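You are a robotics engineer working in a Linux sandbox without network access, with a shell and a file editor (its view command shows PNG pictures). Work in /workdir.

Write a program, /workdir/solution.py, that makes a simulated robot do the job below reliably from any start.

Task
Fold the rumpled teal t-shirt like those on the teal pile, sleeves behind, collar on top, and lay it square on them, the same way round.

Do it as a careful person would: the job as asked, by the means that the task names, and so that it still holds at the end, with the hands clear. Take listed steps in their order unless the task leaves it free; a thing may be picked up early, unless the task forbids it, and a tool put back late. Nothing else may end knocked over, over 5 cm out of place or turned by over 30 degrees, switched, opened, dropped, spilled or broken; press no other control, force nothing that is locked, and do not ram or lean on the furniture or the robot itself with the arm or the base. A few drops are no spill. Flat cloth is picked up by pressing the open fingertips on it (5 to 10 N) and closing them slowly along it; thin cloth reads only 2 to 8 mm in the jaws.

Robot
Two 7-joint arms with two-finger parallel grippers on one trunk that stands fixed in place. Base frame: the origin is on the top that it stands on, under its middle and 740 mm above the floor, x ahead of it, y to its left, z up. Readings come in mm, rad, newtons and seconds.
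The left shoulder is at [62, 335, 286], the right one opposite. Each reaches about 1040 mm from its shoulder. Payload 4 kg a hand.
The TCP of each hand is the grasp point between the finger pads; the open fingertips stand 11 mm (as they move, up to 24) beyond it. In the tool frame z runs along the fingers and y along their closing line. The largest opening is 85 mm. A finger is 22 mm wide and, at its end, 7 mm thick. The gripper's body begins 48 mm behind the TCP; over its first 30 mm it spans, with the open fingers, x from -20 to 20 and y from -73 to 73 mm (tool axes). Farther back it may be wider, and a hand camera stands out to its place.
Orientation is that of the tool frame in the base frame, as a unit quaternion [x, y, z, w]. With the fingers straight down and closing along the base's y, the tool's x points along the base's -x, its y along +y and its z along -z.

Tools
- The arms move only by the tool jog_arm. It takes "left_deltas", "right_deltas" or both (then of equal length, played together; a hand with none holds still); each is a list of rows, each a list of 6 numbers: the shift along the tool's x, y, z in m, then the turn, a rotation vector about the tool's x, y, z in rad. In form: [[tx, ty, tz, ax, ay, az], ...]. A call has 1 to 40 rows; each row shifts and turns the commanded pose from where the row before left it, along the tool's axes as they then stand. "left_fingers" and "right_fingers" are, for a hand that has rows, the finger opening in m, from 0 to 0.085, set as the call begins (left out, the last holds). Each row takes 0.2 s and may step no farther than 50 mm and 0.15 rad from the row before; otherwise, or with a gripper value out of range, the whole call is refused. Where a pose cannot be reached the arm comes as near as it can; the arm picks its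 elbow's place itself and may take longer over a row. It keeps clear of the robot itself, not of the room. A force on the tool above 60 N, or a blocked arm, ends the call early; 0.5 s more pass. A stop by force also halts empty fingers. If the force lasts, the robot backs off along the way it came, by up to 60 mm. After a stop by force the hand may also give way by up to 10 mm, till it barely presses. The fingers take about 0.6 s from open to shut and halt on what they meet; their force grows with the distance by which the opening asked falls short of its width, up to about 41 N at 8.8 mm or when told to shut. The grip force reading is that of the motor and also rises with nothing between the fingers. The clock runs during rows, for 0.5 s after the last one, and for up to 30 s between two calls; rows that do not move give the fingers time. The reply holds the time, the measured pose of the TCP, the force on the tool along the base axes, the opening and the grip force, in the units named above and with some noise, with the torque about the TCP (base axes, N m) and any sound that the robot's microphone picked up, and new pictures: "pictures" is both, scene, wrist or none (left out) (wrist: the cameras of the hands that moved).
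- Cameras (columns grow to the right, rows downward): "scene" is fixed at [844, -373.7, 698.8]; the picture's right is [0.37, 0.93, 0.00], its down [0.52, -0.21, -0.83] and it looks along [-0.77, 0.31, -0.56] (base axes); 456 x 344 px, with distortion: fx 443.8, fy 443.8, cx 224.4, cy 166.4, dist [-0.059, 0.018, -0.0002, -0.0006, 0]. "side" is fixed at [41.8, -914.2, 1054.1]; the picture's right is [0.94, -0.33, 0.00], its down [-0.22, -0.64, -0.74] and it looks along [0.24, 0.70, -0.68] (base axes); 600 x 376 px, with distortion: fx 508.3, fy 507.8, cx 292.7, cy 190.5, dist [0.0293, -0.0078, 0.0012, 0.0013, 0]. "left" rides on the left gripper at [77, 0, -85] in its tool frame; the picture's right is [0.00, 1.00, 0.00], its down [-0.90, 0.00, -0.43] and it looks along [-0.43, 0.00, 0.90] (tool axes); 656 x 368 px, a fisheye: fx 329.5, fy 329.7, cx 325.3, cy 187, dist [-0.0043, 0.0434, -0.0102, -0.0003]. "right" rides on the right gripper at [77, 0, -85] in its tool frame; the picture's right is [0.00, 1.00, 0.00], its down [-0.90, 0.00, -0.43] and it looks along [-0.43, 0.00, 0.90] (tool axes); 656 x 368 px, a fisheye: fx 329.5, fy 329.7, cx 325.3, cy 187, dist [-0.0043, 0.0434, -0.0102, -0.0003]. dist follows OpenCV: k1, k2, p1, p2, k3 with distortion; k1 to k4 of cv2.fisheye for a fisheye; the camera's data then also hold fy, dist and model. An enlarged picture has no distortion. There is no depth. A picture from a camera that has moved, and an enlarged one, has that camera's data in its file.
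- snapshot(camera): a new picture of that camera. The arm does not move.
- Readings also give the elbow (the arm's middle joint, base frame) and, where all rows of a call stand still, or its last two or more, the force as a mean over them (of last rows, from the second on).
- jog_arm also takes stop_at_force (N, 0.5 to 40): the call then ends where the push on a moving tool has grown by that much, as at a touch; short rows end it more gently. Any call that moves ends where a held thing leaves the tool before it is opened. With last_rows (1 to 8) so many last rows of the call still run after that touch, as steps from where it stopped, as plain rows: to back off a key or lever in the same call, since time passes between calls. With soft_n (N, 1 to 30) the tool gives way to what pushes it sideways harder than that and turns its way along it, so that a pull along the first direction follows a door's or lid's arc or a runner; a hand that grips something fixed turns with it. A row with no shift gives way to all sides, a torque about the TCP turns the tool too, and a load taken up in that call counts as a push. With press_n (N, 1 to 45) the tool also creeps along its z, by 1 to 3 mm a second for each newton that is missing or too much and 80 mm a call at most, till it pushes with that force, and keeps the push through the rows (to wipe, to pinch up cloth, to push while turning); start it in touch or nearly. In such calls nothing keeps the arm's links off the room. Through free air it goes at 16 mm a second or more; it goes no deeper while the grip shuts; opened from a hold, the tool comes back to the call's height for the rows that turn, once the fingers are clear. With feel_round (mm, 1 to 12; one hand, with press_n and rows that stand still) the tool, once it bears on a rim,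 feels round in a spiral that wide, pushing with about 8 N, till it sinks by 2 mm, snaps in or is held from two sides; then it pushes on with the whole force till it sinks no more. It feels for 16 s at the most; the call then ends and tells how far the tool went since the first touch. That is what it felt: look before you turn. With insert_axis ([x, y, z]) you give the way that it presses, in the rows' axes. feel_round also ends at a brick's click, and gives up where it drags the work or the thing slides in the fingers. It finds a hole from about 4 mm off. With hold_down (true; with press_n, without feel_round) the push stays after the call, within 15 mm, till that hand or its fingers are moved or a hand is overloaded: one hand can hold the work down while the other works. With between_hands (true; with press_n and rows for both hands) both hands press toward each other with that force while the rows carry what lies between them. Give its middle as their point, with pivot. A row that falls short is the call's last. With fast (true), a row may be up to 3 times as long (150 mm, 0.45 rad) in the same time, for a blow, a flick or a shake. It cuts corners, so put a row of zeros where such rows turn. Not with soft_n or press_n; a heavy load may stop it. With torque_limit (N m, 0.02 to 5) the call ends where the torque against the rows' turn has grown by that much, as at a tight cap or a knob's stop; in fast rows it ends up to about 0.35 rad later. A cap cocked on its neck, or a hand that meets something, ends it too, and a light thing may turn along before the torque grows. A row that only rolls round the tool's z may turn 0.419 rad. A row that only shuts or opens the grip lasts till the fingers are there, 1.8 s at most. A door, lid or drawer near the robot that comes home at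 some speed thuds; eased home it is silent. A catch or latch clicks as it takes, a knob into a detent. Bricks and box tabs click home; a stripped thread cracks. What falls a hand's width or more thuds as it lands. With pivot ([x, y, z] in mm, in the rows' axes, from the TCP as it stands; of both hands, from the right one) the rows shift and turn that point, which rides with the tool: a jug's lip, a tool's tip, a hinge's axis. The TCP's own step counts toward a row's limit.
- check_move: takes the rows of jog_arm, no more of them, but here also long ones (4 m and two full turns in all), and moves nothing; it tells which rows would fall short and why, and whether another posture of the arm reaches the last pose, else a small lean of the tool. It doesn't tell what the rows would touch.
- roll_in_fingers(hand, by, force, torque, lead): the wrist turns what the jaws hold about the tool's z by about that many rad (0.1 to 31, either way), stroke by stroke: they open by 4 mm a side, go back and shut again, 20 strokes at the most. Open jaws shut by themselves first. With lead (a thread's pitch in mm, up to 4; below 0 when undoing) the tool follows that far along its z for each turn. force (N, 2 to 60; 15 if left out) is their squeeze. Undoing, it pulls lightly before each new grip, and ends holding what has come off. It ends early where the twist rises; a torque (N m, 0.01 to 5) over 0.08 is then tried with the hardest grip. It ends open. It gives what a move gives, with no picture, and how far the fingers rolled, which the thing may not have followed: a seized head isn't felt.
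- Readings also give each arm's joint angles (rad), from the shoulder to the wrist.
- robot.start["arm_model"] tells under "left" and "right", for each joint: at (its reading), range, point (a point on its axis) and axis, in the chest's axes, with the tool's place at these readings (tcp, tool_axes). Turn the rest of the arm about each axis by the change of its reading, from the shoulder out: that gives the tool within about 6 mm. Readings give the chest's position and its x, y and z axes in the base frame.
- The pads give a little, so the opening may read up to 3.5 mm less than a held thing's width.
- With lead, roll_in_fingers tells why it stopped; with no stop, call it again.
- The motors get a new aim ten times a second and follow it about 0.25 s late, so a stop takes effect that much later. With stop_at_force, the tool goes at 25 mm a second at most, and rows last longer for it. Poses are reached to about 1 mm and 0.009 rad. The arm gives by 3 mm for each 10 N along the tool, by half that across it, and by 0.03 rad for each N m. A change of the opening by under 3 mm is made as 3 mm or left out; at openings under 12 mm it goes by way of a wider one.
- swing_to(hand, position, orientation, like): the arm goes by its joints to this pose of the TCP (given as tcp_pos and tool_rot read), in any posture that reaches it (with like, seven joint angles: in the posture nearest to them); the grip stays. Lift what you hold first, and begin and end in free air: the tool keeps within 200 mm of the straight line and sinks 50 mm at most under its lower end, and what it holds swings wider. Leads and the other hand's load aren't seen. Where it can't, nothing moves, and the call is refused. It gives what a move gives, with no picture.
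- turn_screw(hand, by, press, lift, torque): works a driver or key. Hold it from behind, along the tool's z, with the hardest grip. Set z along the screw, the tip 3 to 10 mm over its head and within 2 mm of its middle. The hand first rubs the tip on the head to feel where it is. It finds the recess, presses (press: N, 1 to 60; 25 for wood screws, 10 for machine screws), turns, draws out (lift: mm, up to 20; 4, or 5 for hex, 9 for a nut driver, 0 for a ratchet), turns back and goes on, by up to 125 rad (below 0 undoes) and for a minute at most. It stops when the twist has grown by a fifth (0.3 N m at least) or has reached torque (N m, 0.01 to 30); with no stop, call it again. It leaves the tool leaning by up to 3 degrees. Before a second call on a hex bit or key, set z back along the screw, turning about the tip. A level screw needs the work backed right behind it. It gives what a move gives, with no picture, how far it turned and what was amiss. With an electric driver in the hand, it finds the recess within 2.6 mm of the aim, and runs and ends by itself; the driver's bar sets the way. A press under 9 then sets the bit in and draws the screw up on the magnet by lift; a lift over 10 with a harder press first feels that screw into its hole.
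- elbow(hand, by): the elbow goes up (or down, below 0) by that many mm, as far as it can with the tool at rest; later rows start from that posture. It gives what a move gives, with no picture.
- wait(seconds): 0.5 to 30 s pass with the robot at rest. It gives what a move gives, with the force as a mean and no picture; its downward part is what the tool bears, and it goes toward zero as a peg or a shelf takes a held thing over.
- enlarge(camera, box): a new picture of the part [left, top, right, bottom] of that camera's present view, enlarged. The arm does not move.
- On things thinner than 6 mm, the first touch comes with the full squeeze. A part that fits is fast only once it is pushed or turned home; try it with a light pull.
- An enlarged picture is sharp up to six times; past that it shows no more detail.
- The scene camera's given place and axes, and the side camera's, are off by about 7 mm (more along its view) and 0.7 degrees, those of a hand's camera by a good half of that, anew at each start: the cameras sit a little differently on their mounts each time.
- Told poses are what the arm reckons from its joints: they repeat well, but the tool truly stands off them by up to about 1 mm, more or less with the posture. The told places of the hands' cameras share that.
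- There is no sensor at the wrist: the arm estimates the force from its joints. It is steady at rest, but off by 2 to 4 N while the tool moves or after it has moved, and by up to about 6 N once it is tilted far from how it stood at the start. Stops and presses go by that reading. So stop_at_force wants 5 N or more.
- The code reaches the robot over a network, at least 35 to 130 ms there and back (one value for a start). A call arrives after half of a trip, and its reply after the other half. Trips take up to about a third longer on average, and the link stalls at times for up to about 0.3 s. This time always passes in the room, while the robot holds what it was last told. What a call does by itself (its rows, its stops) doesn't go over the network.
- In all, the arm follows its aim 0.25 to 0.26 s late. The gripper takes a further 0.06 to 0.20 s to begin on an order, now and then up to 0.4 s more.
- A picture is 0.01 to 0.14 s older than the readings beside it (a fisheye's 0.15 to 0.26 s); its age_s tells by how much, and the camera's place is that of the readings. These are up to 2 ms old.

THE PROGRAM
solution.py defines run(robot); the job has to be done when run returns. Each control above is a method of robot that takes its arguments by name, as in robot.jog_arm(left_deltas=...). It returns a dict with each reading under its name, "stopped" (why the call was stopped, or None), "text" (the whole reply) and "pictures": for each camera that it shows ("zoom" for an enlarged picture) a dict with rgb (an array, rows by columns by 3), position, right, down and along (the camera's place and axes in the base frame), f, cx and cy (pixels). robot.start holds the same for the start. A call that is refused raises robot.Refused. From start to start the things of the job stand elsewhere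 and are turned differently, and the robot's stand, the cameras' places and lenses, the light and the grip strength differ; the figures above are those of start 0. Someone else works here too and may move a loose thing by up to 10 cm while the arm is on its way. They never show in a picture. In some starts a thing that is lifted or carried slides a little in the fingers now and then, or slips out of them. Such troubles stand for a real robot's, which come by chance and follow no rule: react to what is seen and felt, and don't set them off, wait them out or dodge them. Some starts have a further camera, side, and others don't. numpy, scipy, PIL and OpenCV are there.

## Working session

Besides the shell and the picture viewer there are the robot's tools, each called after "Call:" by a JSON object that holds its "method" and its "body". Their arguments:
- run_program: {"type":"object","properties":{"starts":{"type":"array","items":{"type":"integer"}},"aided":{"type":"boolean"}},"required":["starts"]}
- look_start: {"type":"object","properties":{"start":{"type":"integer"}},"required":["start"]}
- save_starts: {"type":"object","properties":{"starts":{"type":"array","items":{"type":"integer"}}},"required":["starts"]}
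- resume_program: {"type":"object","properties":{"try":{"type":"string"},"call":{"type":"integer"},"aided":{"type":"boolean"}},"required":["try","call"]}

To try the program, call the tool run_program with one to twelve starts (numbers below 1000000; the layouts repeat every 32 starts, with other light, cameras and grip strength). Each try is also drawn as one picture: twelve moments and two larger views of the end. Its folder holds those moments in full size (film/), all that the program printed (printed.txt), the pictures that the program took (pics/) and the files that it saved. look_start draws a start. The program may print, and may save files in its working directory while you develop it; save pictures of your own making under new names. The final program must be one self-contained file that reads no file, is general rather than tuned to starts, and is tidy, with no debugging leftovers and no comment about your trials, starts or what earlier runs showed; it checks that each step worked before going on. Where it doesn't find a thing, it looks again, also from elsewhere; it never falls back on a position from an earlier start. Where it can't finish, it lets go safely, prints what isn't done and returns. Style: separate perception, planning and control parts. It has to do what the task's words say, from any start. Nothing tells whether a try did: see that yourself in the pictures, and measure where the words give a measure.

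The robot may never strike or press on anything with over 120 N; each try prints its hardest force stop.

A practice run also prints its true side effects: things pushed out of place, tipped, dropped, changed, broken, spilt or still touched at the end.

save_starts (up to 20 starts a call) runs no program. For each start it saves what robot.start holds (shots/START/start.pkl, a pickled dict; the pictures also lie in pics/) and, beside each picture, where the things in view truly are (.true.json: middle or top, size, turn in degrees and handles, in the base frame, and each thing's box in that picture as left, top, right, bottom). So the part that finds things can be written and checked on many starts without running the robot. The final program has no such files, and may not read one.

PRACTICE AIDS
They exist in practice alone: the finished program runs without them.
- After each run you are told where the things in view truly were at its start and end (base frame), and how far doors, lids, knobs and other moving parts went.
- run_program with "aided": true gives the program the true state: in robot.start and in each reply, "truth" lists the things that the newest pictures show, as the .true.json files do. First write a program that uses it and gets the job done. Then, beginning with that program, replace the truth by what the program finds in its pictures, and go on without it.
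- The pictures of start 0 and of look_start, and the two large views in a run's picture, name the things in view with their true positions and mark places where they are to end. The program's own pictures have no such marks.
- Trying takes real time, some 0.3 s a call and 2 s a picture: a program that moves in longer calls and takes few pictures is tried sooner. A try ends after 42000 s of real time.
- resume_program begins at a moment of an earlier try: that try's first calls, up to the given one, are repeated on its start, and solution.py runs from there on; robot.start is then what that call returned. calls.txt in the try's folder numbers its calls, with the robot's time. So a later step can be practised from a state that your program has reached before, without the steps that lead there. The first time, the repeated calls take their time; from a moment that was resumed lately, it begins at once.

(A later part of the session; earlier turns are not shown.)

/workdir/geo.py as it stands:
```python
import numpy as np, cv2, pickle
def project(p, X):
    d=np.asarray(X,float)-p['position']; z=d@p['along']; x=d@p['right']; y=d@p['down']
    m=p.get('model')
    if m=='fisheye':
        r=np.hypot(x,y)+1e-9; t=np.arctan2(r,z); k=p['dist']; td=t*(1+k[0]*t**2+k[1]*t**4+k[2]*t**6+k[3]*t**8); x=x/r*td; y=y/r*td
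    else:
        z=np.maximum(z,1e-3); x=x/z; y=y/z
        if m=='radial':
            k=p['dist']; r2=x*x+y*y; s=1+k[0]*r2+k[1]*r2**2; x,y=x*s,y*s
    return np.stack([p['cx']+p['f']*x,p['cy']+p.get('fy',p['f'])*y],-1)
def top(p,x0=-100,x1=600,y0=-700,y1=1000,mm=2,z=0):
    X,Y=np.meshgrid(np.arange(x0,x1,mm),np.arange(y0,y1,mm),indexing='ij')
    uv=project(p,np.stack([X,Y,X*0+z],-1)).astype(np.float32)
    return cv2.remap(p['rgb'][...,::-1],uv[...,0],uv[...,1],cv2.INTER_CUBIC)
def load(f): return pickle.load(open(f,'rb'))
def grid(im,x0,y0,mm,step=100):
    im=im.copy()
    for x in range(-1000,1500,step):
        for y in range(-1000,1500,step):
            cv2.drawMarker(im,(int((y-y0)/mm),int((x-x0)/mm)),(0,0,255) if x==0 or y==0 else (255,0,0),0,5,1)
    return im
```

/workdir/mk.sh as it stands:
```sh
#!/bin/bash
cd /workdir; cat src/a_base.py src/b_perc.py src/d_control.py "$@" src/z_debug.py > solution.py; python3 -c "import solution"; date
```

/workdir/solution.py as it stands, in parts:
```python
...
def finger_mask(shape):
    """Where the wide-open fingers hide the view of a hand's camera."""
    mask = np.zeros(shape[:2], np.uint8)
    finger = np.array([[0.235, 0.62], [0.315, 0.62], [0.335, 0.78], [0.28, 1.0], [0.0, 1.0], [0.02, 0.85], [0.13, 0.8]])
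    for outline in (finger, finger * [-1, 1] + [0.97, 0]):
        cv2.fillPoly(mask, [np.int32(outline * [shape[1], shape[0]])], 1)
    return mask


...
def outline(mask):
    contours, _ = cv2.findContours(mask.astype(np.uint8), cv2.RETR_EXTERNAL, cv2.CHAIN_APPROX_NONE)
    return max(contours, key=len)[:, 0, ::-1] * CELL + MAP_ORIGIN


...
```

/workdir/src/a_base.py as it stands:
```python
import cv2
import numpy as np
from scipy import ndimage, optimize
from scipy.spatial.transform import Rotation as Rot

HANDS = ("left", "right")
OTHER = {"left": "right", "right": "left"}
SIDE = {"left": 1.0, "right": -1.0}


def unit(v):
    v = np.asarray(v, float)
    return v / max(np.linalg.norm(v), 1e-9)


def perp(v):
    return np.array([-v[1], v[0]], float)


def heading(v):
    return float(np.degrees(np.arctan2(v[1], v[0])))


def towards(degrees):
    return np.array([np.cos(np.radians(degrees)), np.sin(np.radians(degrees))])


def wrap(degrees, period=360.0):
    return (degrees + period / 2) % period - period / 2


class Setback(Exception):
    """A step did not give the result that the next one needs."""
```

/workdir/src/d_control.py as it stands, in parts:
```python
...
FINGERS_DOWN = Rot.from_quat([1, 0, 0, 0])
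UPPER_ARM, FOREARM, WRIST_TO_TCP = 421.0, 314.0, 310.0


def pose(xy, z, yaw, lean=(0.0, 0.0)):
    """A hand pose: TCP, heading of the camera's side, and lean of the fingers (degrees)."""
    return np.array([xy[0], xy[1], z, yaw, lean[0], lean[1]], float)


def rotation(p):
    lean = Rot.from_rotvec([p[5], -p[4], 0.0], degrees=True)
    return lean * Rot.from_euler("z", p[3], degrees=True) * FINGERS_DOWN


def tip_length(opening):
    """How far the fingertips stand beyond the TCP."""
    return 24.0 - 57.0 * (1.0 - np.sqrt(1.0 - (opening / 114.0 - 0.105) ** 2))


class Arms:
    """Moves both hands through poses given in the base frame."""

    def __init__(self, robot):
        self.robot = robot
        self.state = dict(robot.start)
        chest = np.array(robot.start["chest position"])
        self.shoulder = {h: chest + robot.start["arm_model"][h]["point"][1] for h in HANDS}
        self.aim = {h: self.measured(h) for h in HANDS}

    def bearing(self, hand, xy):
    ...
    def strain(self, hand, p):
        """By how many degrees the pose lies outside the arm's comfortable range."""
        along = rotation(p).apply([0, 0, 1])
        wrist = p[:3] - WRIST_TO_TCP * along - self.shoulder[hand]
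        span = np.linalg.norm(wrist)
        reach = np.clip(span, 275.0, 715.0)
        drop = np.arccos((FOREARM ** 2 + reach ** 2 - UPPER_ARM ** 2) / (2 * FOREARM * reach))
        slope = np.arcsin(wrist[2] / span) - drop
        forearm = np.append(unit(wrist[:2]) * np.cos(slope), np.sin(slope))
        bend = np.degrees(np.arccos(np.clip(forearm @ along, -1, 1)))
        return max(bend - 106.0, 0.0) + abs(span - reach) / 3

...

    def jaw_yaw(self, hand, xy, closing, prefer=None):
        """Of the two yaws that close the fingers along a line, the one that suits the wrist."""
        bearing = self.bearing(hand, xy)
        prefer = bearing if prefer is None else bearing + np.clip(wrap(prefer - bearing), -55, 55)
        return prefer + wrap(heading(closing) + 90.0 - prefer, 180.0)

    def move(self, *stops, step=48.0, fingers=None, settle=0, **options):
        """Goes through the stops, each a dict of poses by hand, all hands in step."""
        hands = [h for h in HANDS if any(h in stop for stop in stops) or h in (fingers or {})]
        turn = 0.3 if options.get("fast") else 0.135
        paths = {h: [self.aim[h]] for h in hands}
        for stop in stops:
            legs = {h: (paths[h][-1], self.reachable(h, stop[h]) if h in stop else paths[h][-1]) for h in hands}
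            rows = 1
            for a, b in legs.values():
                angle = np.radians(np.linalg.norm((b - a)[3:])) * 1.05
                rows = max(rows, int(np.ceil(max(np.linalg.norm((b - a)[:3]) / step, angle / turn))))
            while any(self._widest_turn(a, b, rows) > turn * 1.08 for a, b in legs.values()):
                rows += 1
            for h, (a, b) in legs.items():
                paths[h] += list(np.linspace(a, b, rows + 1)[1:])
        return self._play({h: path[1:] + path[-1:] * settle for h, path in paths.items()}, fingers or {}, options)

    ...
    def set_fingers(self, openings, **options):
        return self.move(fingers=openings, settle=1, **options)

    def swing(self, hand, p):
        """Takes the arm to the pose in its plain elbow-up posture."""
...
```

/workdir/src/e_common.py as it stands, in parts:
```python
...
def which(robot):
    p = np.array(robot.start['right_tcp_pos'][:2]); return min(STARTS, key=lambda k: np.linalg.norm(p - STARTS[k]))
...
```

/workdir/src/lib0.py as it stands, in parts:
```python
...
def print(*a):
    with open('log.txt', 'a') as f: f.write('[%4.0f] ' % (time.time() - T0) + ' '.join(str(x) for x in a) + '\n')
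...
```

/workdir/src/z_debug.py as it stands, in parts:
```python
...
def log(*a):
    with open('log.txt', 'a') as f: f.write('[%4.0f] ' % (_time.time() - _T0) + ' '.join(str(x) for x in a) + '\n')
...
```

```bash
cd /workdir; cat > src/b_perc.py <<'E'
# --------------------------------------------------------------- perception

CELL = 2.0
MAP_X, MAP_Y = np.arange(-160.0, 660.0, CELL), np.arange(-660.0, 1060.0, CELL)
MAP_ORIGIN = np.array([MAP_X[0], MAP_Y[0]])
MAP_POINTS = np.stack(np.meshgrid(MAP_X, MAP_Y, indexing="ij"), -1)

# Half of the t-shirt's pattern: (across from the middle, along from the hem), in mm.
HEM_WIDTH, SHIRT_LENGTH = 337.0, 470.0
PATTERN_EDGES = ([(0, 0), (168, 0), (168, 230)], [(155, 420), (70, 461), (56, 470), (0, 461)])


def project(picture, points):
    """Pixel places of base-frame points in a hand camera's picture."""
    offset = np.asarray(points, float) - picture["position"]
    x, y, z = (offset @ picture[axis] for axis in ("right", "down", "along"))
    radius = np.hypot(x, y) + 1e-9
    angle = np.minimum(np.arctan2(radius, z), 1.5)
    scale = angle * np.polyval([*picture["dist"][::-1], 1.0], angle ** 2) / radius
    return np.stack([picture["cx"] + picture["f"] * x * scale, picture["cy"] + picture["fy"] * y * scale], -1)


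def camera_axes(picture):
    return np.array([picture["right"], picture["down"], picture["along"]])


def remounted(picture, error):
    """The picture with its camera shifted and turned in the camera's own axes."""
    axes = camera_axes(picture)
    right, down, along = Rot.from_rotvec(error[3:]).as_matrix().T @ axes
    return dict(picture, position=picture["position"] + error[:3] @ axes, right=right, down=down, along=along)


def finger_mask(shape):
    """Where the wide-open fingers hide the view of a hand's camera."""
    mask = np.zeros(shape[:2], np.uint8)
    finger = np.array([[0.225, 0.62], [0.325, 0.62], [0.345, 0.78], [0.29, 1.0], [0.0, 1.0], [0.02, 0.85], [0.13, 0.8]])
    for corners in (finger, finger * [-1, 1] + [0.98, 0]):
        cv2.fillPoly(mask, [np.int32(corners * [shape[1], shape[0]])], 1)
    return mask


def top_view(picture, height, points=MAP_POINTS):
    """The picture laid out on a level plane at that height, and where it is valid."""
    pixels = project(picture, np.dstack([points, np.full(points.shape[:2], height)])).astype(np.float32)
    rgb = cv2.remap(picture["rgb"], pixels, None, cv2.INTER_LINEAR)
    seen = cv2.remap(1 - finger_mask(picture["rgb"].shape), pixels, None, cv2.INTER_NEAREST)
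    return rgb, seen > 0


def grain(rgb):
    """The fine texture of a top view, free of the light's level."""
    level = np.log(rgb.astype(np.float32).sum(-1) + 30.0)
    return cv2.GaussianBlur(level, (0, 0), 1.2) - cv2.GaussianBlur(level, (0, 0), 5.0)


def grain_matches(first, second, half=18, search=14):
    """Pairs of map places at which two textures show the same patch of bare table."""
    pairs, margin = [], half + search
    for i in range(margin, first.shape[0] - margin, 24):
        for j in range(margin, first.shape[1] - margin, 24):
            patch, twin = (g[i - half:i + half + 1, j - half:j + half + 1] for g in (first, second))
            if not (0.004 < np.abs(patch).max() < 0.07 and 0.004 < np.abs(twin).max() < 0.07):
                continue
            window = np.clip(second[i - margin:i + margin + 1, j - margin:j + margin + 1], -0.07, 0.07)
            score = cv2.matchTemplate(window, patch, cv2.TM_CCOEFF_NORMED)
            a, b = np.unravel_index(score.argmax(), score.shape)
            if score[a, b] > 0.55 and 0 < a < 2 * search and 0 < b < 2 * search:
                fine = [(s[2] - s[0]) / (4 * s[1] - 2 * s[0] - 2 * s[2] + 1e-9)
                        for s in (score[a - 1:a + 2, b], score[a, b - 1:b + 2])]
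                pairs.append((MAP_POINTS[i, j], MAP_POINTS[i, j] + CELL * (np.array([a, b]) - search + fine)))
    return np.array(pairs).reshape(-1, 2, 2)


def calibrate(views, table_edge):
    """Mounting errors of the hand cameras that make all views of the table top agree."""
    textures = [grain(top_view(picture, 0.0)[0]) for _, picture in views]
    for texture in textures:
        texture[MAP_X > table_edge - 10] = 1.0
    sightings = []
    for a, b in itertools.combinations(range(len(views)), 2):
        pairs = grain_matches(textures[a], textures[b])
        if len(pairs):
            sightings.append([(n, (np.c_[spots, np.zeros(len(spots))] - views[n][1]["position"])
                               @ camera_axes(views[n][1]).T) for n, spots in ((a, pairs[:, 0]), (b, pairs[:, 1]))])
    usual = np.array([4.0, 4.0, 4.0, 0.007, 0.007, 0.007])

    def errors(x):
        return dict(zip(HANDS, x.reshape(2, 6) * usual))

    def misfit(x):
        cameras = [remounted(picture, errors(x)[hand]) for hand, picture in views]

        def landing(n, rays):
            rays, origin = rays @ camera_axes(cameras[n]), cameras[n]["position"]
            return origin[:2] - rays[:, :2] * origin[2] / rays[:, 2:]

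        return np.concatenate([x] + [(landing(*one) - landing(*two)).ravel() for one, two in sightings])

    return errors(optimize.least_squares(misfit, np.zeros(12), loss="soft_l1").x)


def find_table_edge(pictures):
    """The x of the table's front edge: the drop in brightness that all views put in one place."""
    drops = []
    for picture in pictures:
        rgb, seen = top_view(picture, 0.0)
        drop = -ndimage.gaussian_filter(np.log(rgb[..., 0] + 10.0), 1.5, order=(1, 0))
        drop[~ndimage.binary_erosion(seen, iterations=6)] = 0.0
        drops.append(drop[:, np.abs(MAP_Y) < 380])
    profile = np.percentile(np.hstack(drops), 40, axis=1)
    return float(MAP_X[profile.argmax()]) if profile.max() > 0.01 else None


def tealness(rgb):
    """About 0.5 on the cloth and below 0 on the table, whatever the brightness."""
    r, g, b = np.moveaxis(rgb.astype(np.float32), -1, 0)
    cyan = np.minimum(g, 1.15 * b) - 3 * np.maximum(b - 1.35 * g, 0) - 3 * np.maximum(0.68 * g - b, 0)
    return (cyan - r) / (g + r + 20.0)


class Patch:
    """One connected piece of teal cloth as seen from above."""

    def __init__(self, mask, printed):
        self.mask = mask
        self.points = MAP_POINTS[mask]
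        self.print_points = MAP_POINTS[mask & printed]
        self.area = len(self.points) * CELL ** 2
        self.centre = self.points.mean(0)
        contours, _ = cv2.findContours(mask.astype(np.uint8), cv2.RETR_EXTERNAL, cv2.CHAIN_APPROX_NONE)
        rough = max(contours, key=len)[:, 0, ::-1] * CELL + MAP_ORIGIN
        rough = ndimage.gaussian_filter1d(rough, 1.0, axis=0, mode="wrap")
        if cv2.contourArea(np.float32(rough), oriented=True) < 0:
            rough = rough[::-1]
        run = np.r_[0, np.cumsum(np.linalg.norm(np.diff(rough, axis=0), axis=1))]
        self.outline = np.stack([np.interp(np.arange(0, run[-1], CELL), run, c) for c in rough.T], -1)
        inner, outer = ndimage.distance_transform_edt(mask), ndimage.distance_transform_edt(~mask)
        self._depth = CELL * np.where(mask, inner - 0.5, 0.5 - outer)

    def depth(self, points):
        """How far inside the outline the points lie; below 0 outside."""
        cells = (np.atleast_2d(points) - MAP_ORIGIN).T / CELL
        return ndimage.map_coordinates(self._depth, cells, order=1, mode="nearest")

    def shows_print(self):
        return len(self.print_points) * CELL ** 2 > 1200

    def box(self):
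        """Centre, heading (within 45 degrees of x) and size of the smallest rectangle round it."""
        angle = wrap(cv2.minAreaRect(np.float32(self.outline))[2], 90.0)
        axes = np.array([towards(angle), perp(towards(angle))])
        local = self.outline @ axes.T
        return (local.min(0) + local.max(0)) / 2 @ axes, angle, np.ptp(local, axis=0) + CELL


def find_patches(pictures, height=4.0):
    """All pieces of teal cloth in the pictures, the largest first."""
    teal, weight, bright = 0.0, 1e-6, 0.0
    for picture in pictures:
        rgb, seen = top_view(picture, height)
        offset = np.linalg.norm(MAP_POINTS - picture["position"][:2], axis=-1) / (picture["position"][2] - height)
        trust = seen * np.exp(-np.minimum(12.0 * offset ** 2, 9.0))
        teal, weight = teal + trust * tealness(rgb), weight + trust
        bright = bright + trust * rgb[..., 0] / (np.percentile(picture["rgb"][..., 0], 80) + 1.0)
    cloth = ndimage.binary_opening(teal / weight > 0.13)
    labels, count = ndimage.label(ndimage.binary_fill_holes(cloth))
    printed = ~cloth & (bright / weight > 0.55)
    sizes = np.bincount(labels.ravel())
    patches = [Patch(labels == n, printed) for n in range(1, count + 1) if sizes[n] * CELL ** 2 > 8000]
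    return sorted(patches, key=lambda patch: -patch.area)


def find_tips(patch, reach=30.0):
    """Convex corners of the outline as (index, turn in degrees), the sharpest first."""
    line, k = patch.outline, int(reach / CELL)
    before, after = line - np.roll(line, k, 0), np.roll(line, -k, 0) - line
    turn = wrap(np.degrees(np.arctan2(after[:, 1], after[:, 0]) - np.arctan2(before[:, 1], before[:, 0])))
    peaks = np.flatnonzero((turn == ndimage.maximum_filter1d(turn, 2 * k + 1, mode="wrap")) & (turn > 35))
    return sorted(((int(i), turn[i]) for i in peaks), key=lambda tip: -tip[1])


def find_hem(patch, near=None):
    """The hem's two corners, counter-clockwise: a straight edge of its width between square corners."""
    line, best, lowest = patch.outline, None, 1.0
    for (i, _), (j, _) in itertools.permutations(find_tips(patch), 2):
        edge = np.roll(line, -i, 0)[:(j - i) % len(line) + 1]
        width, along = np.linalg.norm(line[j] - line[i]), unit(line[j] - line[i])
        sides = [unit(line[(n + way * int(90 / CELL)) % len(line)] - line[n]) for n, way in ((i, -1), (j, 1))]
        slants = [wrap(heading(side) - heading(along) - 90.0) for side in sides]
        flaws = [(width - HEM_WIDTH + 12) / 55, np.abs((edge - line[i]) @ perp(along)).max() / 40,
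                 slants[0] / 45, slants[1] / 45]
        flaw = np.linalg.norm(flaws)
        if near is not None:
            flaw = flaw / 2 + np.linalg.norm((line[i] + line[j]) / 2 - near) / 250
        if flaw < lowest:
            best, lowest = (line[i], line[j]), flaw
    return best


class Layout:
    """The frame of a shirt that lies open: origin amid the hem, `along` toward the collar."""

    def __init__(self, origin, angle, width=HEM_WIDTH, length=SHIRT_LENGTH):
        self.origin, self.angle, self.width, self.length = np.asarray(origin, float), wrap(angle), width, length
        self.along = towards(angle)
        self.across = perp(self.along)
        self.misfit = self.worst = 0.0

    def place(self, across, along):
        return self.origin + np.multiply.outer(across, self.across) + np.multiply.outer(along, self.along)

    def local(self, points):
        return (points - self.origin) @ np.array([self.across, self.along]).T


def fit_pattern(patch):
    """Fits the hem, sides, shoulders and neck of the pattern to the outline."""
    half = np.vstack([np.linspace(a, b, int(np.linalg.norm(np.subtract(a, b)) / 12) + 1, endpoint=False)
                      for edge in PATTERN_EDGES for a, b in zip(edge, edge[1:])])
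    marks = np.vstack([half, half * [-1, 1]])

    def layout(x):
        return Layout(x[:2] - 0.52 * SHIRT_LENGTH * towards(x[2]), x[2], HEM_WIDTH + x[3], SHIRT_LENGTH + x[4])

    def gaps(x):
        shape = layout(x)
        spots = shape.place(marks[:, 0] * shape.width / HEM_WIDTH, marks[:, 1] * shape.length / SHIRT_LENGTH)
        return np.r_[patch.depth(spots), 0.3 * x[3:]]

    limit = np.array([np.inf, np.inf, np.inf, 30.0, 45.0])
    fits = [optimize.least_squares(gaps, np.r_[patch.centre, angle, 0, 0], loss="soft_l1", f_scale=4.0,
                                   bounds=(-limit, limit), max_nfev=25) for angle in range(0, 360, 30)]
    best = min(fits, key=lambda fit: fit.cost)
    result = layout(best.x)
    result.misfit, result.worst = np.abs(best.fun[:-2]).mean(), np.percentile(np.abs(best.fun[:-2]), 96)
    return result


E
sed -i 's/^import cv2/import itertools\n\nimport cv2/' src/a_base.py
python3 - <<'E'
s=open('/workdir/src/d_control.py').read()
a=s.index("    def jaw_yaw"); b=s.index("    def move(")
s=s[:a]+'''    def intrusion(self, p):
        """How deep the hand would reach into the trunk or the arms' feet."""
        centres = p[:3] + rotation(p).apply(HAND_BALLS[:, :3])
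        columns = [((0.0, 0.0), 58.0, 130.0), ((-20.0, 0.0), 35.0, 900.0)]
        columns += [(self.shoulder[h][:2], 58.0, 400.0) for h in HANDS]
        deepest = 0.0
        for middle, radius, top in columns:
            aside = np.linalg.norm(centres[:, :2] - middle, axis=1) - radius
            gap = np.where(centres[:, 2] > top, np.hypot(np.maximum(aside, 0), centres[:, 2] - top), aside)
            deepest = max(deepest, (HAND_BALLS[:, 3] - gap).max())
        return deepest

    def stance(self, hand, spot, closing, opening, prefer=None, floor=0.0, swivel=90):
        """A pose with both fingertips on the floor round the spot, closing about along that line."""
        prefer = self.aim[hand][3] if prefer is None else prefer
        best, lowest = None, np.inf
        for twist, lean, flip in itertools.product(range(-swivel, swivel + 1, 15), range(-48, 49, 6), (90, -90)):
            cost = 0.6 * abs(twist) + 0.5 * abs(lean)
            if cost >= lowest:
                continue
            p = fingertip_pose(spot, floor, heading(closing) + twist + flip, lean, opening)
            bearing = self.bearing(hand, p[:3] - rotation(p).apply([0, 0, WRIST_TO_TCP]))
            p[3] = bearing + wrap(p[3] - bearing)
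            cost += 8 * self.strain(hand, p) + 4 * self.intrusion(p) + 0.05 * abs(p[3] - prefer)
            cost += 3 * max(abs(p[3] - bearing) - 145, 0)
            if cost < lowest:
                best, lowest = p, cost
        return best

'''+s[b:]
s=s.replace('''

class Arms:''','''

def fingertip_pose(spot, floor, yaw, pitch=0.0, opening=0.0):
    """The pose that sets the fingertips at the spot, pitched toward the camera's side."""
    side, angle, tip = towards(yaw), np.radians(pitch), tip_length(opening)
    height = floor + tip * np.cos(angle) + 10.0 * abs(np.sin(angle))
    return pose(np.asarray(spot)[:2] - side * (tip - 8.0) * np.sin(angle), height, yaw, side * pitch)


def raised(p, by):
    return p + np.array([0, 0, by, 0, 0, 0.0])


def shifted(p, xy, z=0.0):
    return p + np.array([xy[0], xy[1], z, 0, 0, 0.0])


class Arms:''',1)
s=s.replace('''314.0, 310.0
''','''314.0, 310.0
HAND_BALLS = np.array([[0, 0, 0, 22], [0, 36, -50, 26], [0, -36, -50, 26], [0, 0, -110, 46], [0, 0, -180, 48],
                       [0, 0, -250, 48], [0, 0, -310, 55], [77, 0, -85, 28], [60, 0, -160, 45], [-45, 0, -100, 25]])
''')
s=s.replace("np.clip(span, 275.0, 715.0)","np.clip(span, 262.0, 722.0)")
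open('/workdir/src/d_control.py','w').write(s)
E
cat > src/c_plan.py <<'E'
# ----------------------------------------------------------------- planning

def tip_grasp(patch, end, inset=16.0):
    """Where to pinch the tip of cloth at `end`, and along which line to close."""
    behind = patch.points[np.linalg.norm(patch.points - end, axis=1) < 45].mean(0)
    out = unit(end - behind)
    return end - inset * out, perp(out)


def farthest(patch, direction):
    reach = patch.points @ unit(direction)
    ends = patch.points[reach > reach.max() - 3.0]
    return ends[np.linalg.norm(ends - np.median(ends, axis=0), axis=1).argmin()]


def loosest_end(patch):
    """The tip that stands out of a heap the most: far from its middle, with little cloth round it."""
    def standing_out(end):
        around = (np.linalg.norm(patch.points - end, axis=1) < 50).sum() * CELL ** 2
        return np.linalg.norm(end - patch.centre) - around / 25

    return max(patch.outline[::2], key=standing_out)


def by_hand(grasps):
    """Gives the grasp farther to the left to the left hand."""
    return dict(zip(HANDS, sorted(grasps, key=lambda grasp: -grasp[0][1])))


def hem_grasps(patch, corners):
    """Pinches just inside the hem's corners that close along the hem, in the corners' order."""
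    along = unit(corners[1] - corners[0])
    grasps = []
    for corner, way in zip(corners, (1, -1)):
        options = [corner + way * a * along + b * perp(along) for a in range(10, 70, 2) for b in range(0, 60, 2)]
        options.sort(key=lambda spot: (spot - corner) @ (way * along + 1.5 * perp(along)))
        pads = np.array([a * along + b * perp(along) for a in (-22, 0, 22) for b in (-13, 13)])
        grasps.append((next((spot for spot in options if patch.depth(spot + pads).min() > -1.0), options[-1]), along))
    return grasps


E
cat > src/e_job.py <<'E'
# ---------------------------------------------------------------------- job

QUICK = dict(fast=True, step=90.0)
EMPTY_JAWS = 0.9


class Job:
    def __init__(self, robot):
        self.robot, self.arms = robot, Arms(robot)
        self.mount = {h: np.zeros(6) for h in HANDS}
        self.edge = self.pile = None

    # ---- looking

    def picture(self, hand):
        return remounted(self.robot.snapshot(camera=hand)["pictures"][hand], self.mount[hand])

    def pictures_from(self, poses):
        self.arms.move(poses, fingers={h: 85 for h in poses}, settle=2, **QUICK)
        return [self.picture(h) for h in poses]

    @staticmethod
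    def lookout(hand, y=150.0):
        return pose((245, SIDE[hand] * y), 550, 0, (17, 0))

    def survey(self):
        for hand in sorted(HANDS, key=lambda h: -SIDE[h] * self.arms.aim[h][1]):
            self.arms.swing(hand, pose((400, SIDE[hand] * 330), 450, 0, (20, 0)))
        rounds = [{"left": pose((230, 600), 480, 0, (15, 0)), "right": pose((330, -150), 300, 120)},
                  {"left": pose((280, 560), 330, 100, (0, 10)), "right": pose((300, -130), 450, -80, (0, -10))},
                  {"left": pose((330, 250), 300, -120), "right": pose((330, -250), 280, 0)},
                  {h: self.lookout(h) for h in HANDS}]
        views = [view for poses in rounds for view in zip(poses, self.pictures_from(poses))]
        self.edge = find_table_edge([picture for _, picture in views[-2:]])
        self.mount = calibrate(views, self.edge)
        pictures = [remounted(picture, self.mount[hand]) for hand, picture in views]
        self.edge = find_table_edge(pictures[-2:])
        log('edge', self.edge, 'mount', {h: (m * [1, 1, 1, 1000, 1000, 1000]).round(1).tolist() for h, m in self.mount.items()})  #D

    def look(self):
        pictures = self.pictures_from({h: self.lookout(h) for h in HANDS})
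        return [p for p in find_patches(pictures) if p.centre[1] < 400][0]

    # ---- handling cloth

    def pinch(self, grasps, opening, force=7.0):
        arms = self.arms
        down = {h: arms.stance(h, spot, closing, opening) for h, (spot, closing) in grasps.items()}
        log('pinch', down)  #D
        jaws = {h: opening for h in down}
        arms.move({h: raised(p, 90) for h, p in down.items()}, fingers=jaws, **QUICK)
        arms.move({h: raised(p, 20) for h, p in down.items()}, {h: raised(p, 4) for h, p in down.items()})
        arms.move(fingers=jaws, settle=3, press_n=force)
        arms.set_fingers({h: 0 for h in down}, press_n=force)

    def check_hold(self, hands):
        if any(self.arms.width(h) < EMPTY_JAWS for h in hands):
            raise Setback("the cloth is not in the fingers")

    def let_go(self, hands, opening=45.0):
        self.arms.set_fingers({h: opening for h in hands})
        self.arms.move({h: raised(self.arms.aim[h], 110) for h in hands})

    @staticmethod
    def abreast(middle, z, span, turn=0.0, yaw=(0.0, 0.0), lean=(0.0, 0.0)):
        """Both hands level, a span apart on a line turned from y."""
        return {h: pose(np.asarray(middle) + SIDE[h] * span / 2 * perp(towards(turn)), z, turn + own, lean)
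                for h, own in zip(HANDS, yaw)}

    # ---- spreading

    def draw_out(self, shirt):
        """Hangs the shirt from one tip and lays it in a line, so that its farthest end trails."""
        arms, hand = self.arms, "right"
        self.pinch({hand: tip_grasp(shirt, loosest_end(shirt))}, 45)
        self.check_hold([hand])
        arms.move({hand: raised(arms.aim[hand], 120), "left": self.lookout("left", 560)},
                  {hand: pose((300, 100), 500, 60)}, {hand: pose((300, 290), 640, 60)}, fast=True, step=70, settle=2)
        self.check_hold([hand])
        arms.move({hand: pose((300, 260), 540, 60)}, {hand: pose((300, -270), 45, 30)}, fast=True, step=60)
        self.let_go([hand])

    def stretch_out(self, shirt, ends):
        """Lifts the shirt by two tips, draws them apart and lays it down toward the robot."""
        arms = self.arms
        self.pinch(by_hand([tip_grasp(shirt, end) for end in ends]), 45)
        self.check_hold(HANDS)
        span = max(np.linalg.norm((arms.aim["left"] - arms.aim["right"])[:2]) - 10, 200.0)
        yaw = (-30, 30)
        arms.move({h: raised(arms.aim[h], 80) for h in HANDS}, self.abreast((380, 0), 440, span, yaw=yaw), settle=1, fast=True, step=70)
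        self.check_hold(HANDS)
        arms.move(self.abreast((380, 0), 440, 570, yaw=yaw), stop_at_force=6.0)
        span = np.linalg.norm((arms.aim["left"] - arms.aim["right"])[:2]) - 20
        log('span', span + 20)  #D
        self.check_hold(HANDS)
        arms.move(self.abreast((self.edge - 50, 0), 400, span, yaw=yaw), self.abreast((200, 0), 130, span, yaw=yaw),
                  self.abreast((170, 0), 50, span - 30, yaw=yaw))
        self.let_go(HANDS)
        return span + 20

    def lay_by_hem(self, grasps, turning):
        arms = self.arms
        self.pinch(grasps, 32)
        self.check_hold(HANDS)
        line = grasps["left"][0] - grasps["right"][0]
        span, turn = np.linalg.norm(line) - 14, wrap(heading(line) - 90)
        yaw = [180 * round((arms.aim[h][3] - turn) / 180) for h in HANDS]
        middle = (grasps["left"][0] + grasps["right"][0]) / 2
        log('hem span', span, 'turn', turn, 'yaw', yaw)  #D
        arms.move({h: raised(arms.aim[h], 40) for h in HANDS},
                  *[self.abreast(middle + t * ((400, 0) - middle), 100 + 410 * t, span, turn * (1 - t), yaw) for t in (0.25, 0.5, 0.75, 1)], settle=1)
        self.check_hold(HANDS)
        if turning:
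            arms.move(*[self.abreast((380, -100 * t), 500, span, -90 * t, yaw) for t in (0.25, 0.5, 0.75, 1)],
                      self.abreast((self.edge - 180, 120), 100, span, -90, yaw), self.abreast((self.edge - 180, 150), 30, span, -90, yaw))
        else:
            low = (300, 400, 430)[VARIANT % 3]  #D
            down = {h: fingertip_pose((82, SIDE[h] * span / 2), 4, 0, -40) for h in HANDS}
            arms.move(self.abreast((self.edge + 50, 0), 500, span, yaw=yaw), self.abreast((self.edge + 30, 0), low, span, yaw=yaw),
                      self.abreast((self.edge - 130, 0), low - 90, span, yaw=yaw), self.abreast((170, 0), 130, span, yaw=yaw, lean=(-25, 0)), down)
        self.check_hold(HANDS)
        self.let_go(HANDS, 36)

    def spread(self):
        last = None
        for _ in range(7):
            shirt = self.look()
            layout, hem = fit_pattern(shirt), find_hem(shirt, (self.edge - 180, 160) if last == "turned" else None)
            log('STATE', last, 'area', shirt.area, 'misfit %.1f %.1f' % (layout.misfit, layout.worst), layout.origin, round(layout.angle), round(layout.width), round(layout.length), 'hem', hem, 'print', len(shirt.print_points) * 4)  #D
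            try:
                if last == "laid" and layout.misfit < 6 and not shirt.shows_print():
                    return shirt, layout
                if hem is not None and last is not None:
                    first, second = hem_grasps(shirt, hem)
                    face_up = last != "laid" or shirt.shows_print()
                    grasps = dict(zip(HANDS, (second, first) if face_up else (first, second)))
                    turning = unit(grasps["left"][0] - grasps["right"][0])[1] < -0.4
                    self.lay_by_hem(by_hand(grasps.values()) if turning else grasps, turning)
                    last = "turned" if turning else "laid"
                elif last == "drawn":
                    self.stretch_out(shirt, [farthest(shirt, (0, way)) for way in (1, -1)])
                    last = "stretched"
                elif last == "stretched":
                    trailing = farthest(shirt, (1, 0))
                    end = max((farthest(shirt, (-0.5, way)) for way in (1, -1)), key=lambda e: np.linalg.norm(e - trailing))
                    self.stretch_out(shirt, [trailing, end])
                else:
                    self.draw_out(shirt)
                    last = "drawn"
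            except Setback as setback:
                log('SETBACK', setback)  #D
                self.let_go(HANDS)
                last = None


def run(robot):
    global VARIANT; VARIANT = which(robot)  #D
    job = Job(robot)
    job.survey()
    job.spread()
E
sed -n '1,3p' src/e_common.py > t && cat t src/z_debug.py > t2 && mv t2 src/z_debug.py && rm t
sed -i 's#src/b_perc.py src/d_control.py#src/b_perc.py src/c_plan.py src/d_control.py#' mk.sh; ./mk.sh src/e_job.py; python3 - <<'E'
import sys; sys.path.insert(0,'/workdir')
from geo import *
import solution as S, time
for k in range(4):
    D=load(f'runs/006_start{k}/c004.pkl'); a=D['pictures']['left']; b=load(f'runs/006_start{k}/c005.pkl')['pictures']['right']
    t=time.time(); P=S.find_patches([a,b]); 
    print(S.find_table_edge([a,b]),[(p.area,p.centre) for p in P],S.loosest_end(P[-1]),D['truth'][0]['own_corners'][3], time.time()-t)
for c in (3,15):
    P=S.find_patches([load(f'runs/007_start0/c{c:03d}.pkl')['pictures']['left'],load(f'runs/007_start0/c{c+1:03d}.pkl')['pictures']['right']])[0]
    t=time.time(); L=S.fit_pattern(P); print(vars(L),time.time()-t); h=S.find_hem(P); print(h, h and S.hem_grasps(P,h))
class R: start=load('shots/0/start.pkl')
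A=S.Arms(R); A.aim['left'][3]=0; t=time.time()
for sp,c in (((82,145),(0,1)),((155,-17),(1,1)),((170,240),(1,0)),((145,130),(1,0))): p=A.stance('left',sp,c,32); print(p,A.strain('left',p),A.intrusion(p),time.time()-t)
E
```

```text
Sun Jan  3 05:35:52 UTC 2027
484.0 [(63528.0, array([238. , 674.9])), (29996.0, array([221.5, -98.8]))] [142.1  -0.1] [163.0, -3.0, 11.0] 0.2229015827178955
478.0 [(53248.0, array([235., 538.])), (29980.0, array([ 266. , -206.7]))] [259.1 -76.1] [278.0, -81.0, 11.0] 0.18023347854614258
472.0 [(57452.0, array([227.4, 751.7])), (30824.0, array([240.7, -11. ]))] [176.5 106.1] [206.0, 103.0, 11.0] 0.16767358779907227
482.0 [(58520.0, array([238.8, 649.9])), (27664.0, array([268.9, -60.7]))] [192.1  41.4] [214.0, 49.0, 11.0] 0.1548137664794922
{'origin': array([ 294.1, -210.1]), 'angle': np.float64(94.45327080756181), 'width': np.float64(307.00000001682855), 'length': np.float64(425.0000000005716), 'along': array([-0.1,  1. ]), 'across': array([-1. , -0.1]), 'misfit': np.float64(16.00497519911762), 'worst': np.float64(68.34221696572027)} 0.11353778839111328
(array([ 439.3, -181.9]), array([408.4, 148.8])) [(array([ 425.3, -161.1]), array([-0.1,  1. ])), (array([400.4, 126. ]), array([-0.1,  1. ]))]
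{'origin': array([ 76.2, -38.2]), 'angle': np.float64(6.709706395461609), 'width': np.float64(307.0), 'length': np.float64(428.23430818627475), 'along': array([1. , 0.1]), 'across': array([-0.1,  1. ]), 'misfit': np.float64(5.830963585530866), 'worst': np.float64(19.918320046254316)} 0.1103675365447998
(array([398.1, 223.2]), array([63.3, 82.8])) [(array([381.7, 205.5]), array([-0.9, -0.4])), (array([86.4, 79.5]), array([-0.9, -0.4]))]
[ 89.6 145.   25.    0.  -30.   -0. ] 0.0 0.0 0.022580623626708984
[155.  -17.   23.1 -45.    0.   -0. ] 0.0 0.0 0.03365278244018555
[170.  232.4  25.  -90.   -0.   30. ] 0.0 0.0 0.06415820121765137
[145.  126.9  24.7 -90.   -0.   12. ] 0.0 0.0 0.08465766906738281
```

```bash
cd /workdir; python3 - <<'E'
s=open('src/e_job.py').read()
s=s.replace('''            layout, hem = fit_pattern(shirt), find_hem(shirt, (self.edge - 180, 160) if last == "turned" else None)
''','''            layout = fit_pattern(shirt)
            expected = {"turned": (self.edge - 180, 160), "laid": (60, 0), "stretched": (self.edge - 60, 0)}.get(last)
            hem = expected and find_hem(shirt, expected)
''')
open('src/e_job.py','w').write(s)
s=open('src/b_perc.py').read()
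s=s.replace('''        if near is not None:
            flaw = flaw / 2 + np.linalg.norm((line[i] + line[j]) / 2 - near) / 250
''','''        flaw = np.hypot(0.8 * flaw, np.linalg.norm((line[i] + line[j]) / 2 - near) / 250)
''')
open('src/b_perc.py','w').write(s)
E
./mk.sh src/e_job.py
```

```text
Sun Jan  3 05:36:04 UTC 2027
```

Call:
{"method": "run_program", "body": {"starts": [0,1,2,3,4,5,6,7,8,9,10,11], "aided": true}}

```text
start 0: the program ran to its end; ended at 105 s after 51 calls; force stops 0; side effects: club tee is still touched; picture: runs/009_start0/film.png
truly, at the start (base frame, mm): teal t-shirt middle [222.0, -108.0, 33.0], its own corners (two of the hem, then the upper outer ends) [[233.0, -58.0, 35.0], [249.0, -77.0, 1.0], [227.0, -148.0, 1.0], [163.0, -3.0, 11.0]], the middle of its top edge [160.0, -121.0, 2.0], 17% lying open
truly, at the end (base frame, mm): teal t-shirt middle [272.0, -8.0, 5.0], its own corners (two of the hem, then the upper outer ends) [[84.0, -146.0, 18.0], [93.0, 134.0, 6.0], [413.0, 121.0, 12.0], [397.0, -175.0, 23.0]], the middle of its top edge [490.0, -4.0, 1.0], 81% lying open

start 1: the program ran to its end; ended at 106 s after 51 calls; force stops 0; side effects: club tee is still touched; picture: runs/009_start1/film.png
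truly, at the start (base frame, mm): teal t-shirt middle [268.0, -201.0, 33.0], its own corners (two of the hem, then the upper outer ends) [[305.0, -166.0, 35.0], [308.0, -191.0, 1.0], [250.0, -237.0, 1.0], [278.0, -81.0, 11.0]], the middle of its top edge [209.0, -177.0, 2.0], 17% lying open
truly, at the end (base frame, mm): teal t-shirt middle [276.0, 11.0, 6.0], its own corners (two of the hem, then the upper outer ends) [[84.0, -148.0, 7.0], [70.0, 131.0, 8.0], [394.0, 238.0, 12.0], [424.0, -136.0, 16.0]], the middle of its top edge [493.0, 21.0, 2.0], 81% lying open

start 2: the program ran to its end; ended at 100 s after 51 calls; force stops 0; side effects: club tee is still touched; picture: runs/009_start2/film.png
truly, at the start (base frame, mm): teal t-shirt middle [246.0, -10.0, 33.0], its own corners (two of the hem, then the upper outer ends) [[266.0, 37.0, 35.0], [279.0, 16.0, 1.0], [245.0, -51.0, 1.0], [206.0, 103.0, 11.0]], the middle of its top edge [183.0, -13.0, 2.0], 17% lying open
truly, at the end (base frame, mm): teal t-shirt middle [252.0, 2.0, 6.0], its own corners (two of the hem, then the upper outer ends) [[82.0, -165.0, 2.0], [75.0, 146.0, 14.0], [365.0, 237.0, 4.0], [363.0, -202.0, 2.0]], the middle of its top edge [473.0, -8.0, 2.0], 78% lying open

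start 3: the program ran to its end; ended at 201 s after 97 calls; force stops 0; side effects: none; picture: runs/009_start3/film.png
truly, at the start (base frame, mm): teal t-shirt middle [266.0, -59.0, 33.0], its own corners (two of the hem, then the upper outer ends) [[281.0, -9.0, 35.0], [296.0, -29.0, 1.0], [269.0, -99.0, 1.0], [214.0, 49.0, 11.0]], the middle of its top edge [204.0, -68.0, 2.0], 17% lying open
truly, at the end (base frame, mm): teal t-shirt middle [174.0, 15.0, 20.0], its own corners (two of the hem, then the upper outer ends) [[235.0, 51.0, 2.0], [180.0, 166.0, 23.0], [253.0, -102.0, 20.0], [157.0, 159.0, 7.0]], the middle of its top edge [150.0, -44.0, 39.0], 21% lying open

start 4: the program ran to its end; ended at 128 s after 63 calls; force stops 0; side effects: none; picture: runs/009_start4/film.png
truly, at the start (base frame, mm): teal t-shirt middle [229.0, -99.0, 33.0], its own corners (two of the hem, then the upper outer ends) [[269.0, -66.0, 35.0], [270.0, -91.0, 1.0], [209.0, -134.0, 1.0], [247.0, 20.0, 11.0]], the middle of its top edge [172.0, -71.0, 2.0], 18% lying open
truly, at the end (base frame, mm): teal t-shirt middle [260.0, 16.0, 6.0], its own corners (two of the hem, then the upper outer ends) [[93.0, -141.0, 14.0], [72.0, 152.0, 11.0], [296.0, 189.0, 4.0], [425.0, -113.0, 17.0]], the middle of its top edge [474.0, 42.0, 2.0], 75% lying open

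start 5: the program ran to its end; ended at 106 s after 51 calls; force stops 0; side effects: club tee is still touched; picture: runs/009_start5/film.png
truly, at the start (base frame, mm): teal t-shirt middle [323.0, -72.0, 33.0], its own corners (two of the hem, then the upper outer ends) [[339.0, -23.0, 35.0], [353.0, -43.0, 1.0], [325.0, -112.0, 1.0], [274.0, 38.0, 11.0]], the middle of its top edge [260.0, -79.0, 2.0], 18% lying open
truly, at the end (base frame, mm): teal t-shirt middle [264.0, -1.0, 5.0], its own corners (two of the hem, then the upper outer ends) [[86.0, -155.0, 9.0], [82.0, 159.0, 7.0], [349.0, 226.0, 2.0], [406.0, -152.0, 19.0]], the middle of its top edge [487.0, -1.0, 2.0], 82% lying open

start 6: the program ran to its end; ended at 154 s after 87 calls; force stops 0; side effects: none; picture: runs/009_start6/film.png
truly, at the start (base frame, mm): teal t-shirt middle [307.0, -50.0, 33.0], its own corners (two of the hem, then the upper outer ends) [[332.0, -5.0, 35.0], [342.0, -28.0, 1.0], [300.0, -90.0, 1.0], [281.0, 67.0, 11.0]], the middle of its top edge [244.0, -44.0, 2.0], 17% lying open
truly, at the end (base frame, mm): teal t-shirt middle [175.0, -34.0, 9.0], its own corners (two of the hem, then the upper outer ends) [[279.0, 214.0, 2.0], [89.0, 183.0, 18.0], [113.0, -162.0, 5.0], [398.0, -143.0, 1.0]], the middle of its top edge [128.0, -233.0, 2.0], 68% lying open

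start 7: the program ran to its end; ended at 107 s after 51 calls; force stops 0; side effects: club tee is still touched; picture: runs/009_start7/film.png
truly, at the start (base frame, mm): teal t-shirt middle [270.0, -49.0, 33.0], its own corners (two of the hem, then the upper outer ends) [[289.0, -1.0, 35.0], [302.0, -23.0, 1.0], [270.0, -90.0, 1.0], [228.0, 63.0, 11.0]], the middle of its top edge [207.0, -53.0, 2.0], 18% lying open
truly, at the end (base frame, mm): teal t-shirt middle [248.0, -8.0, 5.0], its own corners (two of the hem, then the upper outer ends) [[95.0, -148.0, 10.0], [85.0, 165.0, 8.0], [384.0, 239.0, 7.0], [376.0, -163.0, 19.0]], the middle of its top edge [464.0, -33.0, 2.0], 82% lying open

start 8: the program ran to its end; ended at 96 s after 51 calls; force stops 0; side effects: club tee is still touched; picture: runs/009_start8/film.png
truly, at the start (base frame, mm): teal t-shirt middle [257.0, 18.0, 33.0], its own corners (two of the hem, then the upper outer ends) [[291.0, 57.0, 35.0], [296.0, 32.0, 1.0], [242.0, -20.0, 1.0], [256.0, 138.0, 11.0]], the middle of its top edge [197.0, 37.0, 2.0], 18% lying open
truly, at the end (base frame, mm): teal t-shirt middle [250.0, 4.0, 7.0], its own corners (two of the hem, then the upper outer ends) [[89.0, -155.0, 9.0], [79.0, 156.0, 7.0], [282.0, 119.0, 1.0], [331.0, -200.0, 7.0]], the middle of its top edge [471.0, 10.0, 2.0], 76% lying open

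start 9: the program ran to its end; ended at 203 s after 95 calls; force stops 0; side effects: none; picture: runs/009_start9/film.png
truly, at the start (base frame, mm): teal t-shirt middle [219.0, 62.0, 33.0], its own corners (two of the hem, then the upper outer ends) [[250.0, 104.0, 35.0], [257.0, 80.0, 1.0], [208.0, 23.0, 1.0], [207.0, 182.0, 11.0]], the middle of its top edge [157.0, 75.0, 2.0], 18% lying open
truly, at the end (base frame, mm): teal t-shirt middle [206.0, -12.0, 12.0], its own corners (two of the hem, then the upper outer ends) [[183.0, 257.0, 2.0], [140.0, 87.0, 13.0], [143.0, -258.0, 30.0], [378.0, 93.0, 1.0]], the middle of its top edge [242.0, -141.0, 2.0], 46% lying open

start 10: the program ran to its end; ended at 103 s after 51 calls; force stops 0; side effects: club tee is still touched; picture: runs/009_start10/film.png
truly, at the start (base frame, mm): teal t-shirt middle [267.0, -173.0, 33.0], its own corners (two of the hem, then the upper outer ends) [[278.0, -123.0, 35.0], [294.0, -141.0, 1.0], [273.0, -213.0, 1.0], [207.0, -69.0, 11.0]], the middle of its top edge [206.0, -187.0, 2.0], 17% lying open
truly, at the end (base frame, mm): teal t-shirt middle [258.0, -15.0, 6.0], its own corners (two of the hem, then the upper outer ends) [[79.0, -151.0, 8.0], [96.0, 116.0, 15.0], [408.0, 138.0, 15.0], [388.0, -174.0, 22.0]], the middle of its top edge [475.0, -22.0, 2.0], 76% lying open

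start 11: the program ran to its end; ended at 107 s after 51 calls; force stops 0; side effects: none; picture: runs/009_start11/film.png
truly, at the start (base frame, mm): teal t-shirt middle [249.0, -121.0, 33.0], its own corners (two of the hem, then the upper outer ends) [[269.0, -73.0, 35.0], [282.0, -95.0, 1.0], [247.0, -161.0, 1.0], [211.0, -7.0, 11.0]], the middle of its top edge [186.0, -122.0, 2.0], 17% lying open
truly, at the end (base frame, mm): teal t-shirt middle [246.0, 15.0, 7.0], its own corners (two of the hem, then the upper outer ends) [[82.0, -137.0, 4.0], [88.0, 141.0, 6.0], [257.0, 162.0, 1.0], [371.0, -225.0, 3.0]], the middle of its top edge [462.0, 44.0, 2.0], 73% lying open
```

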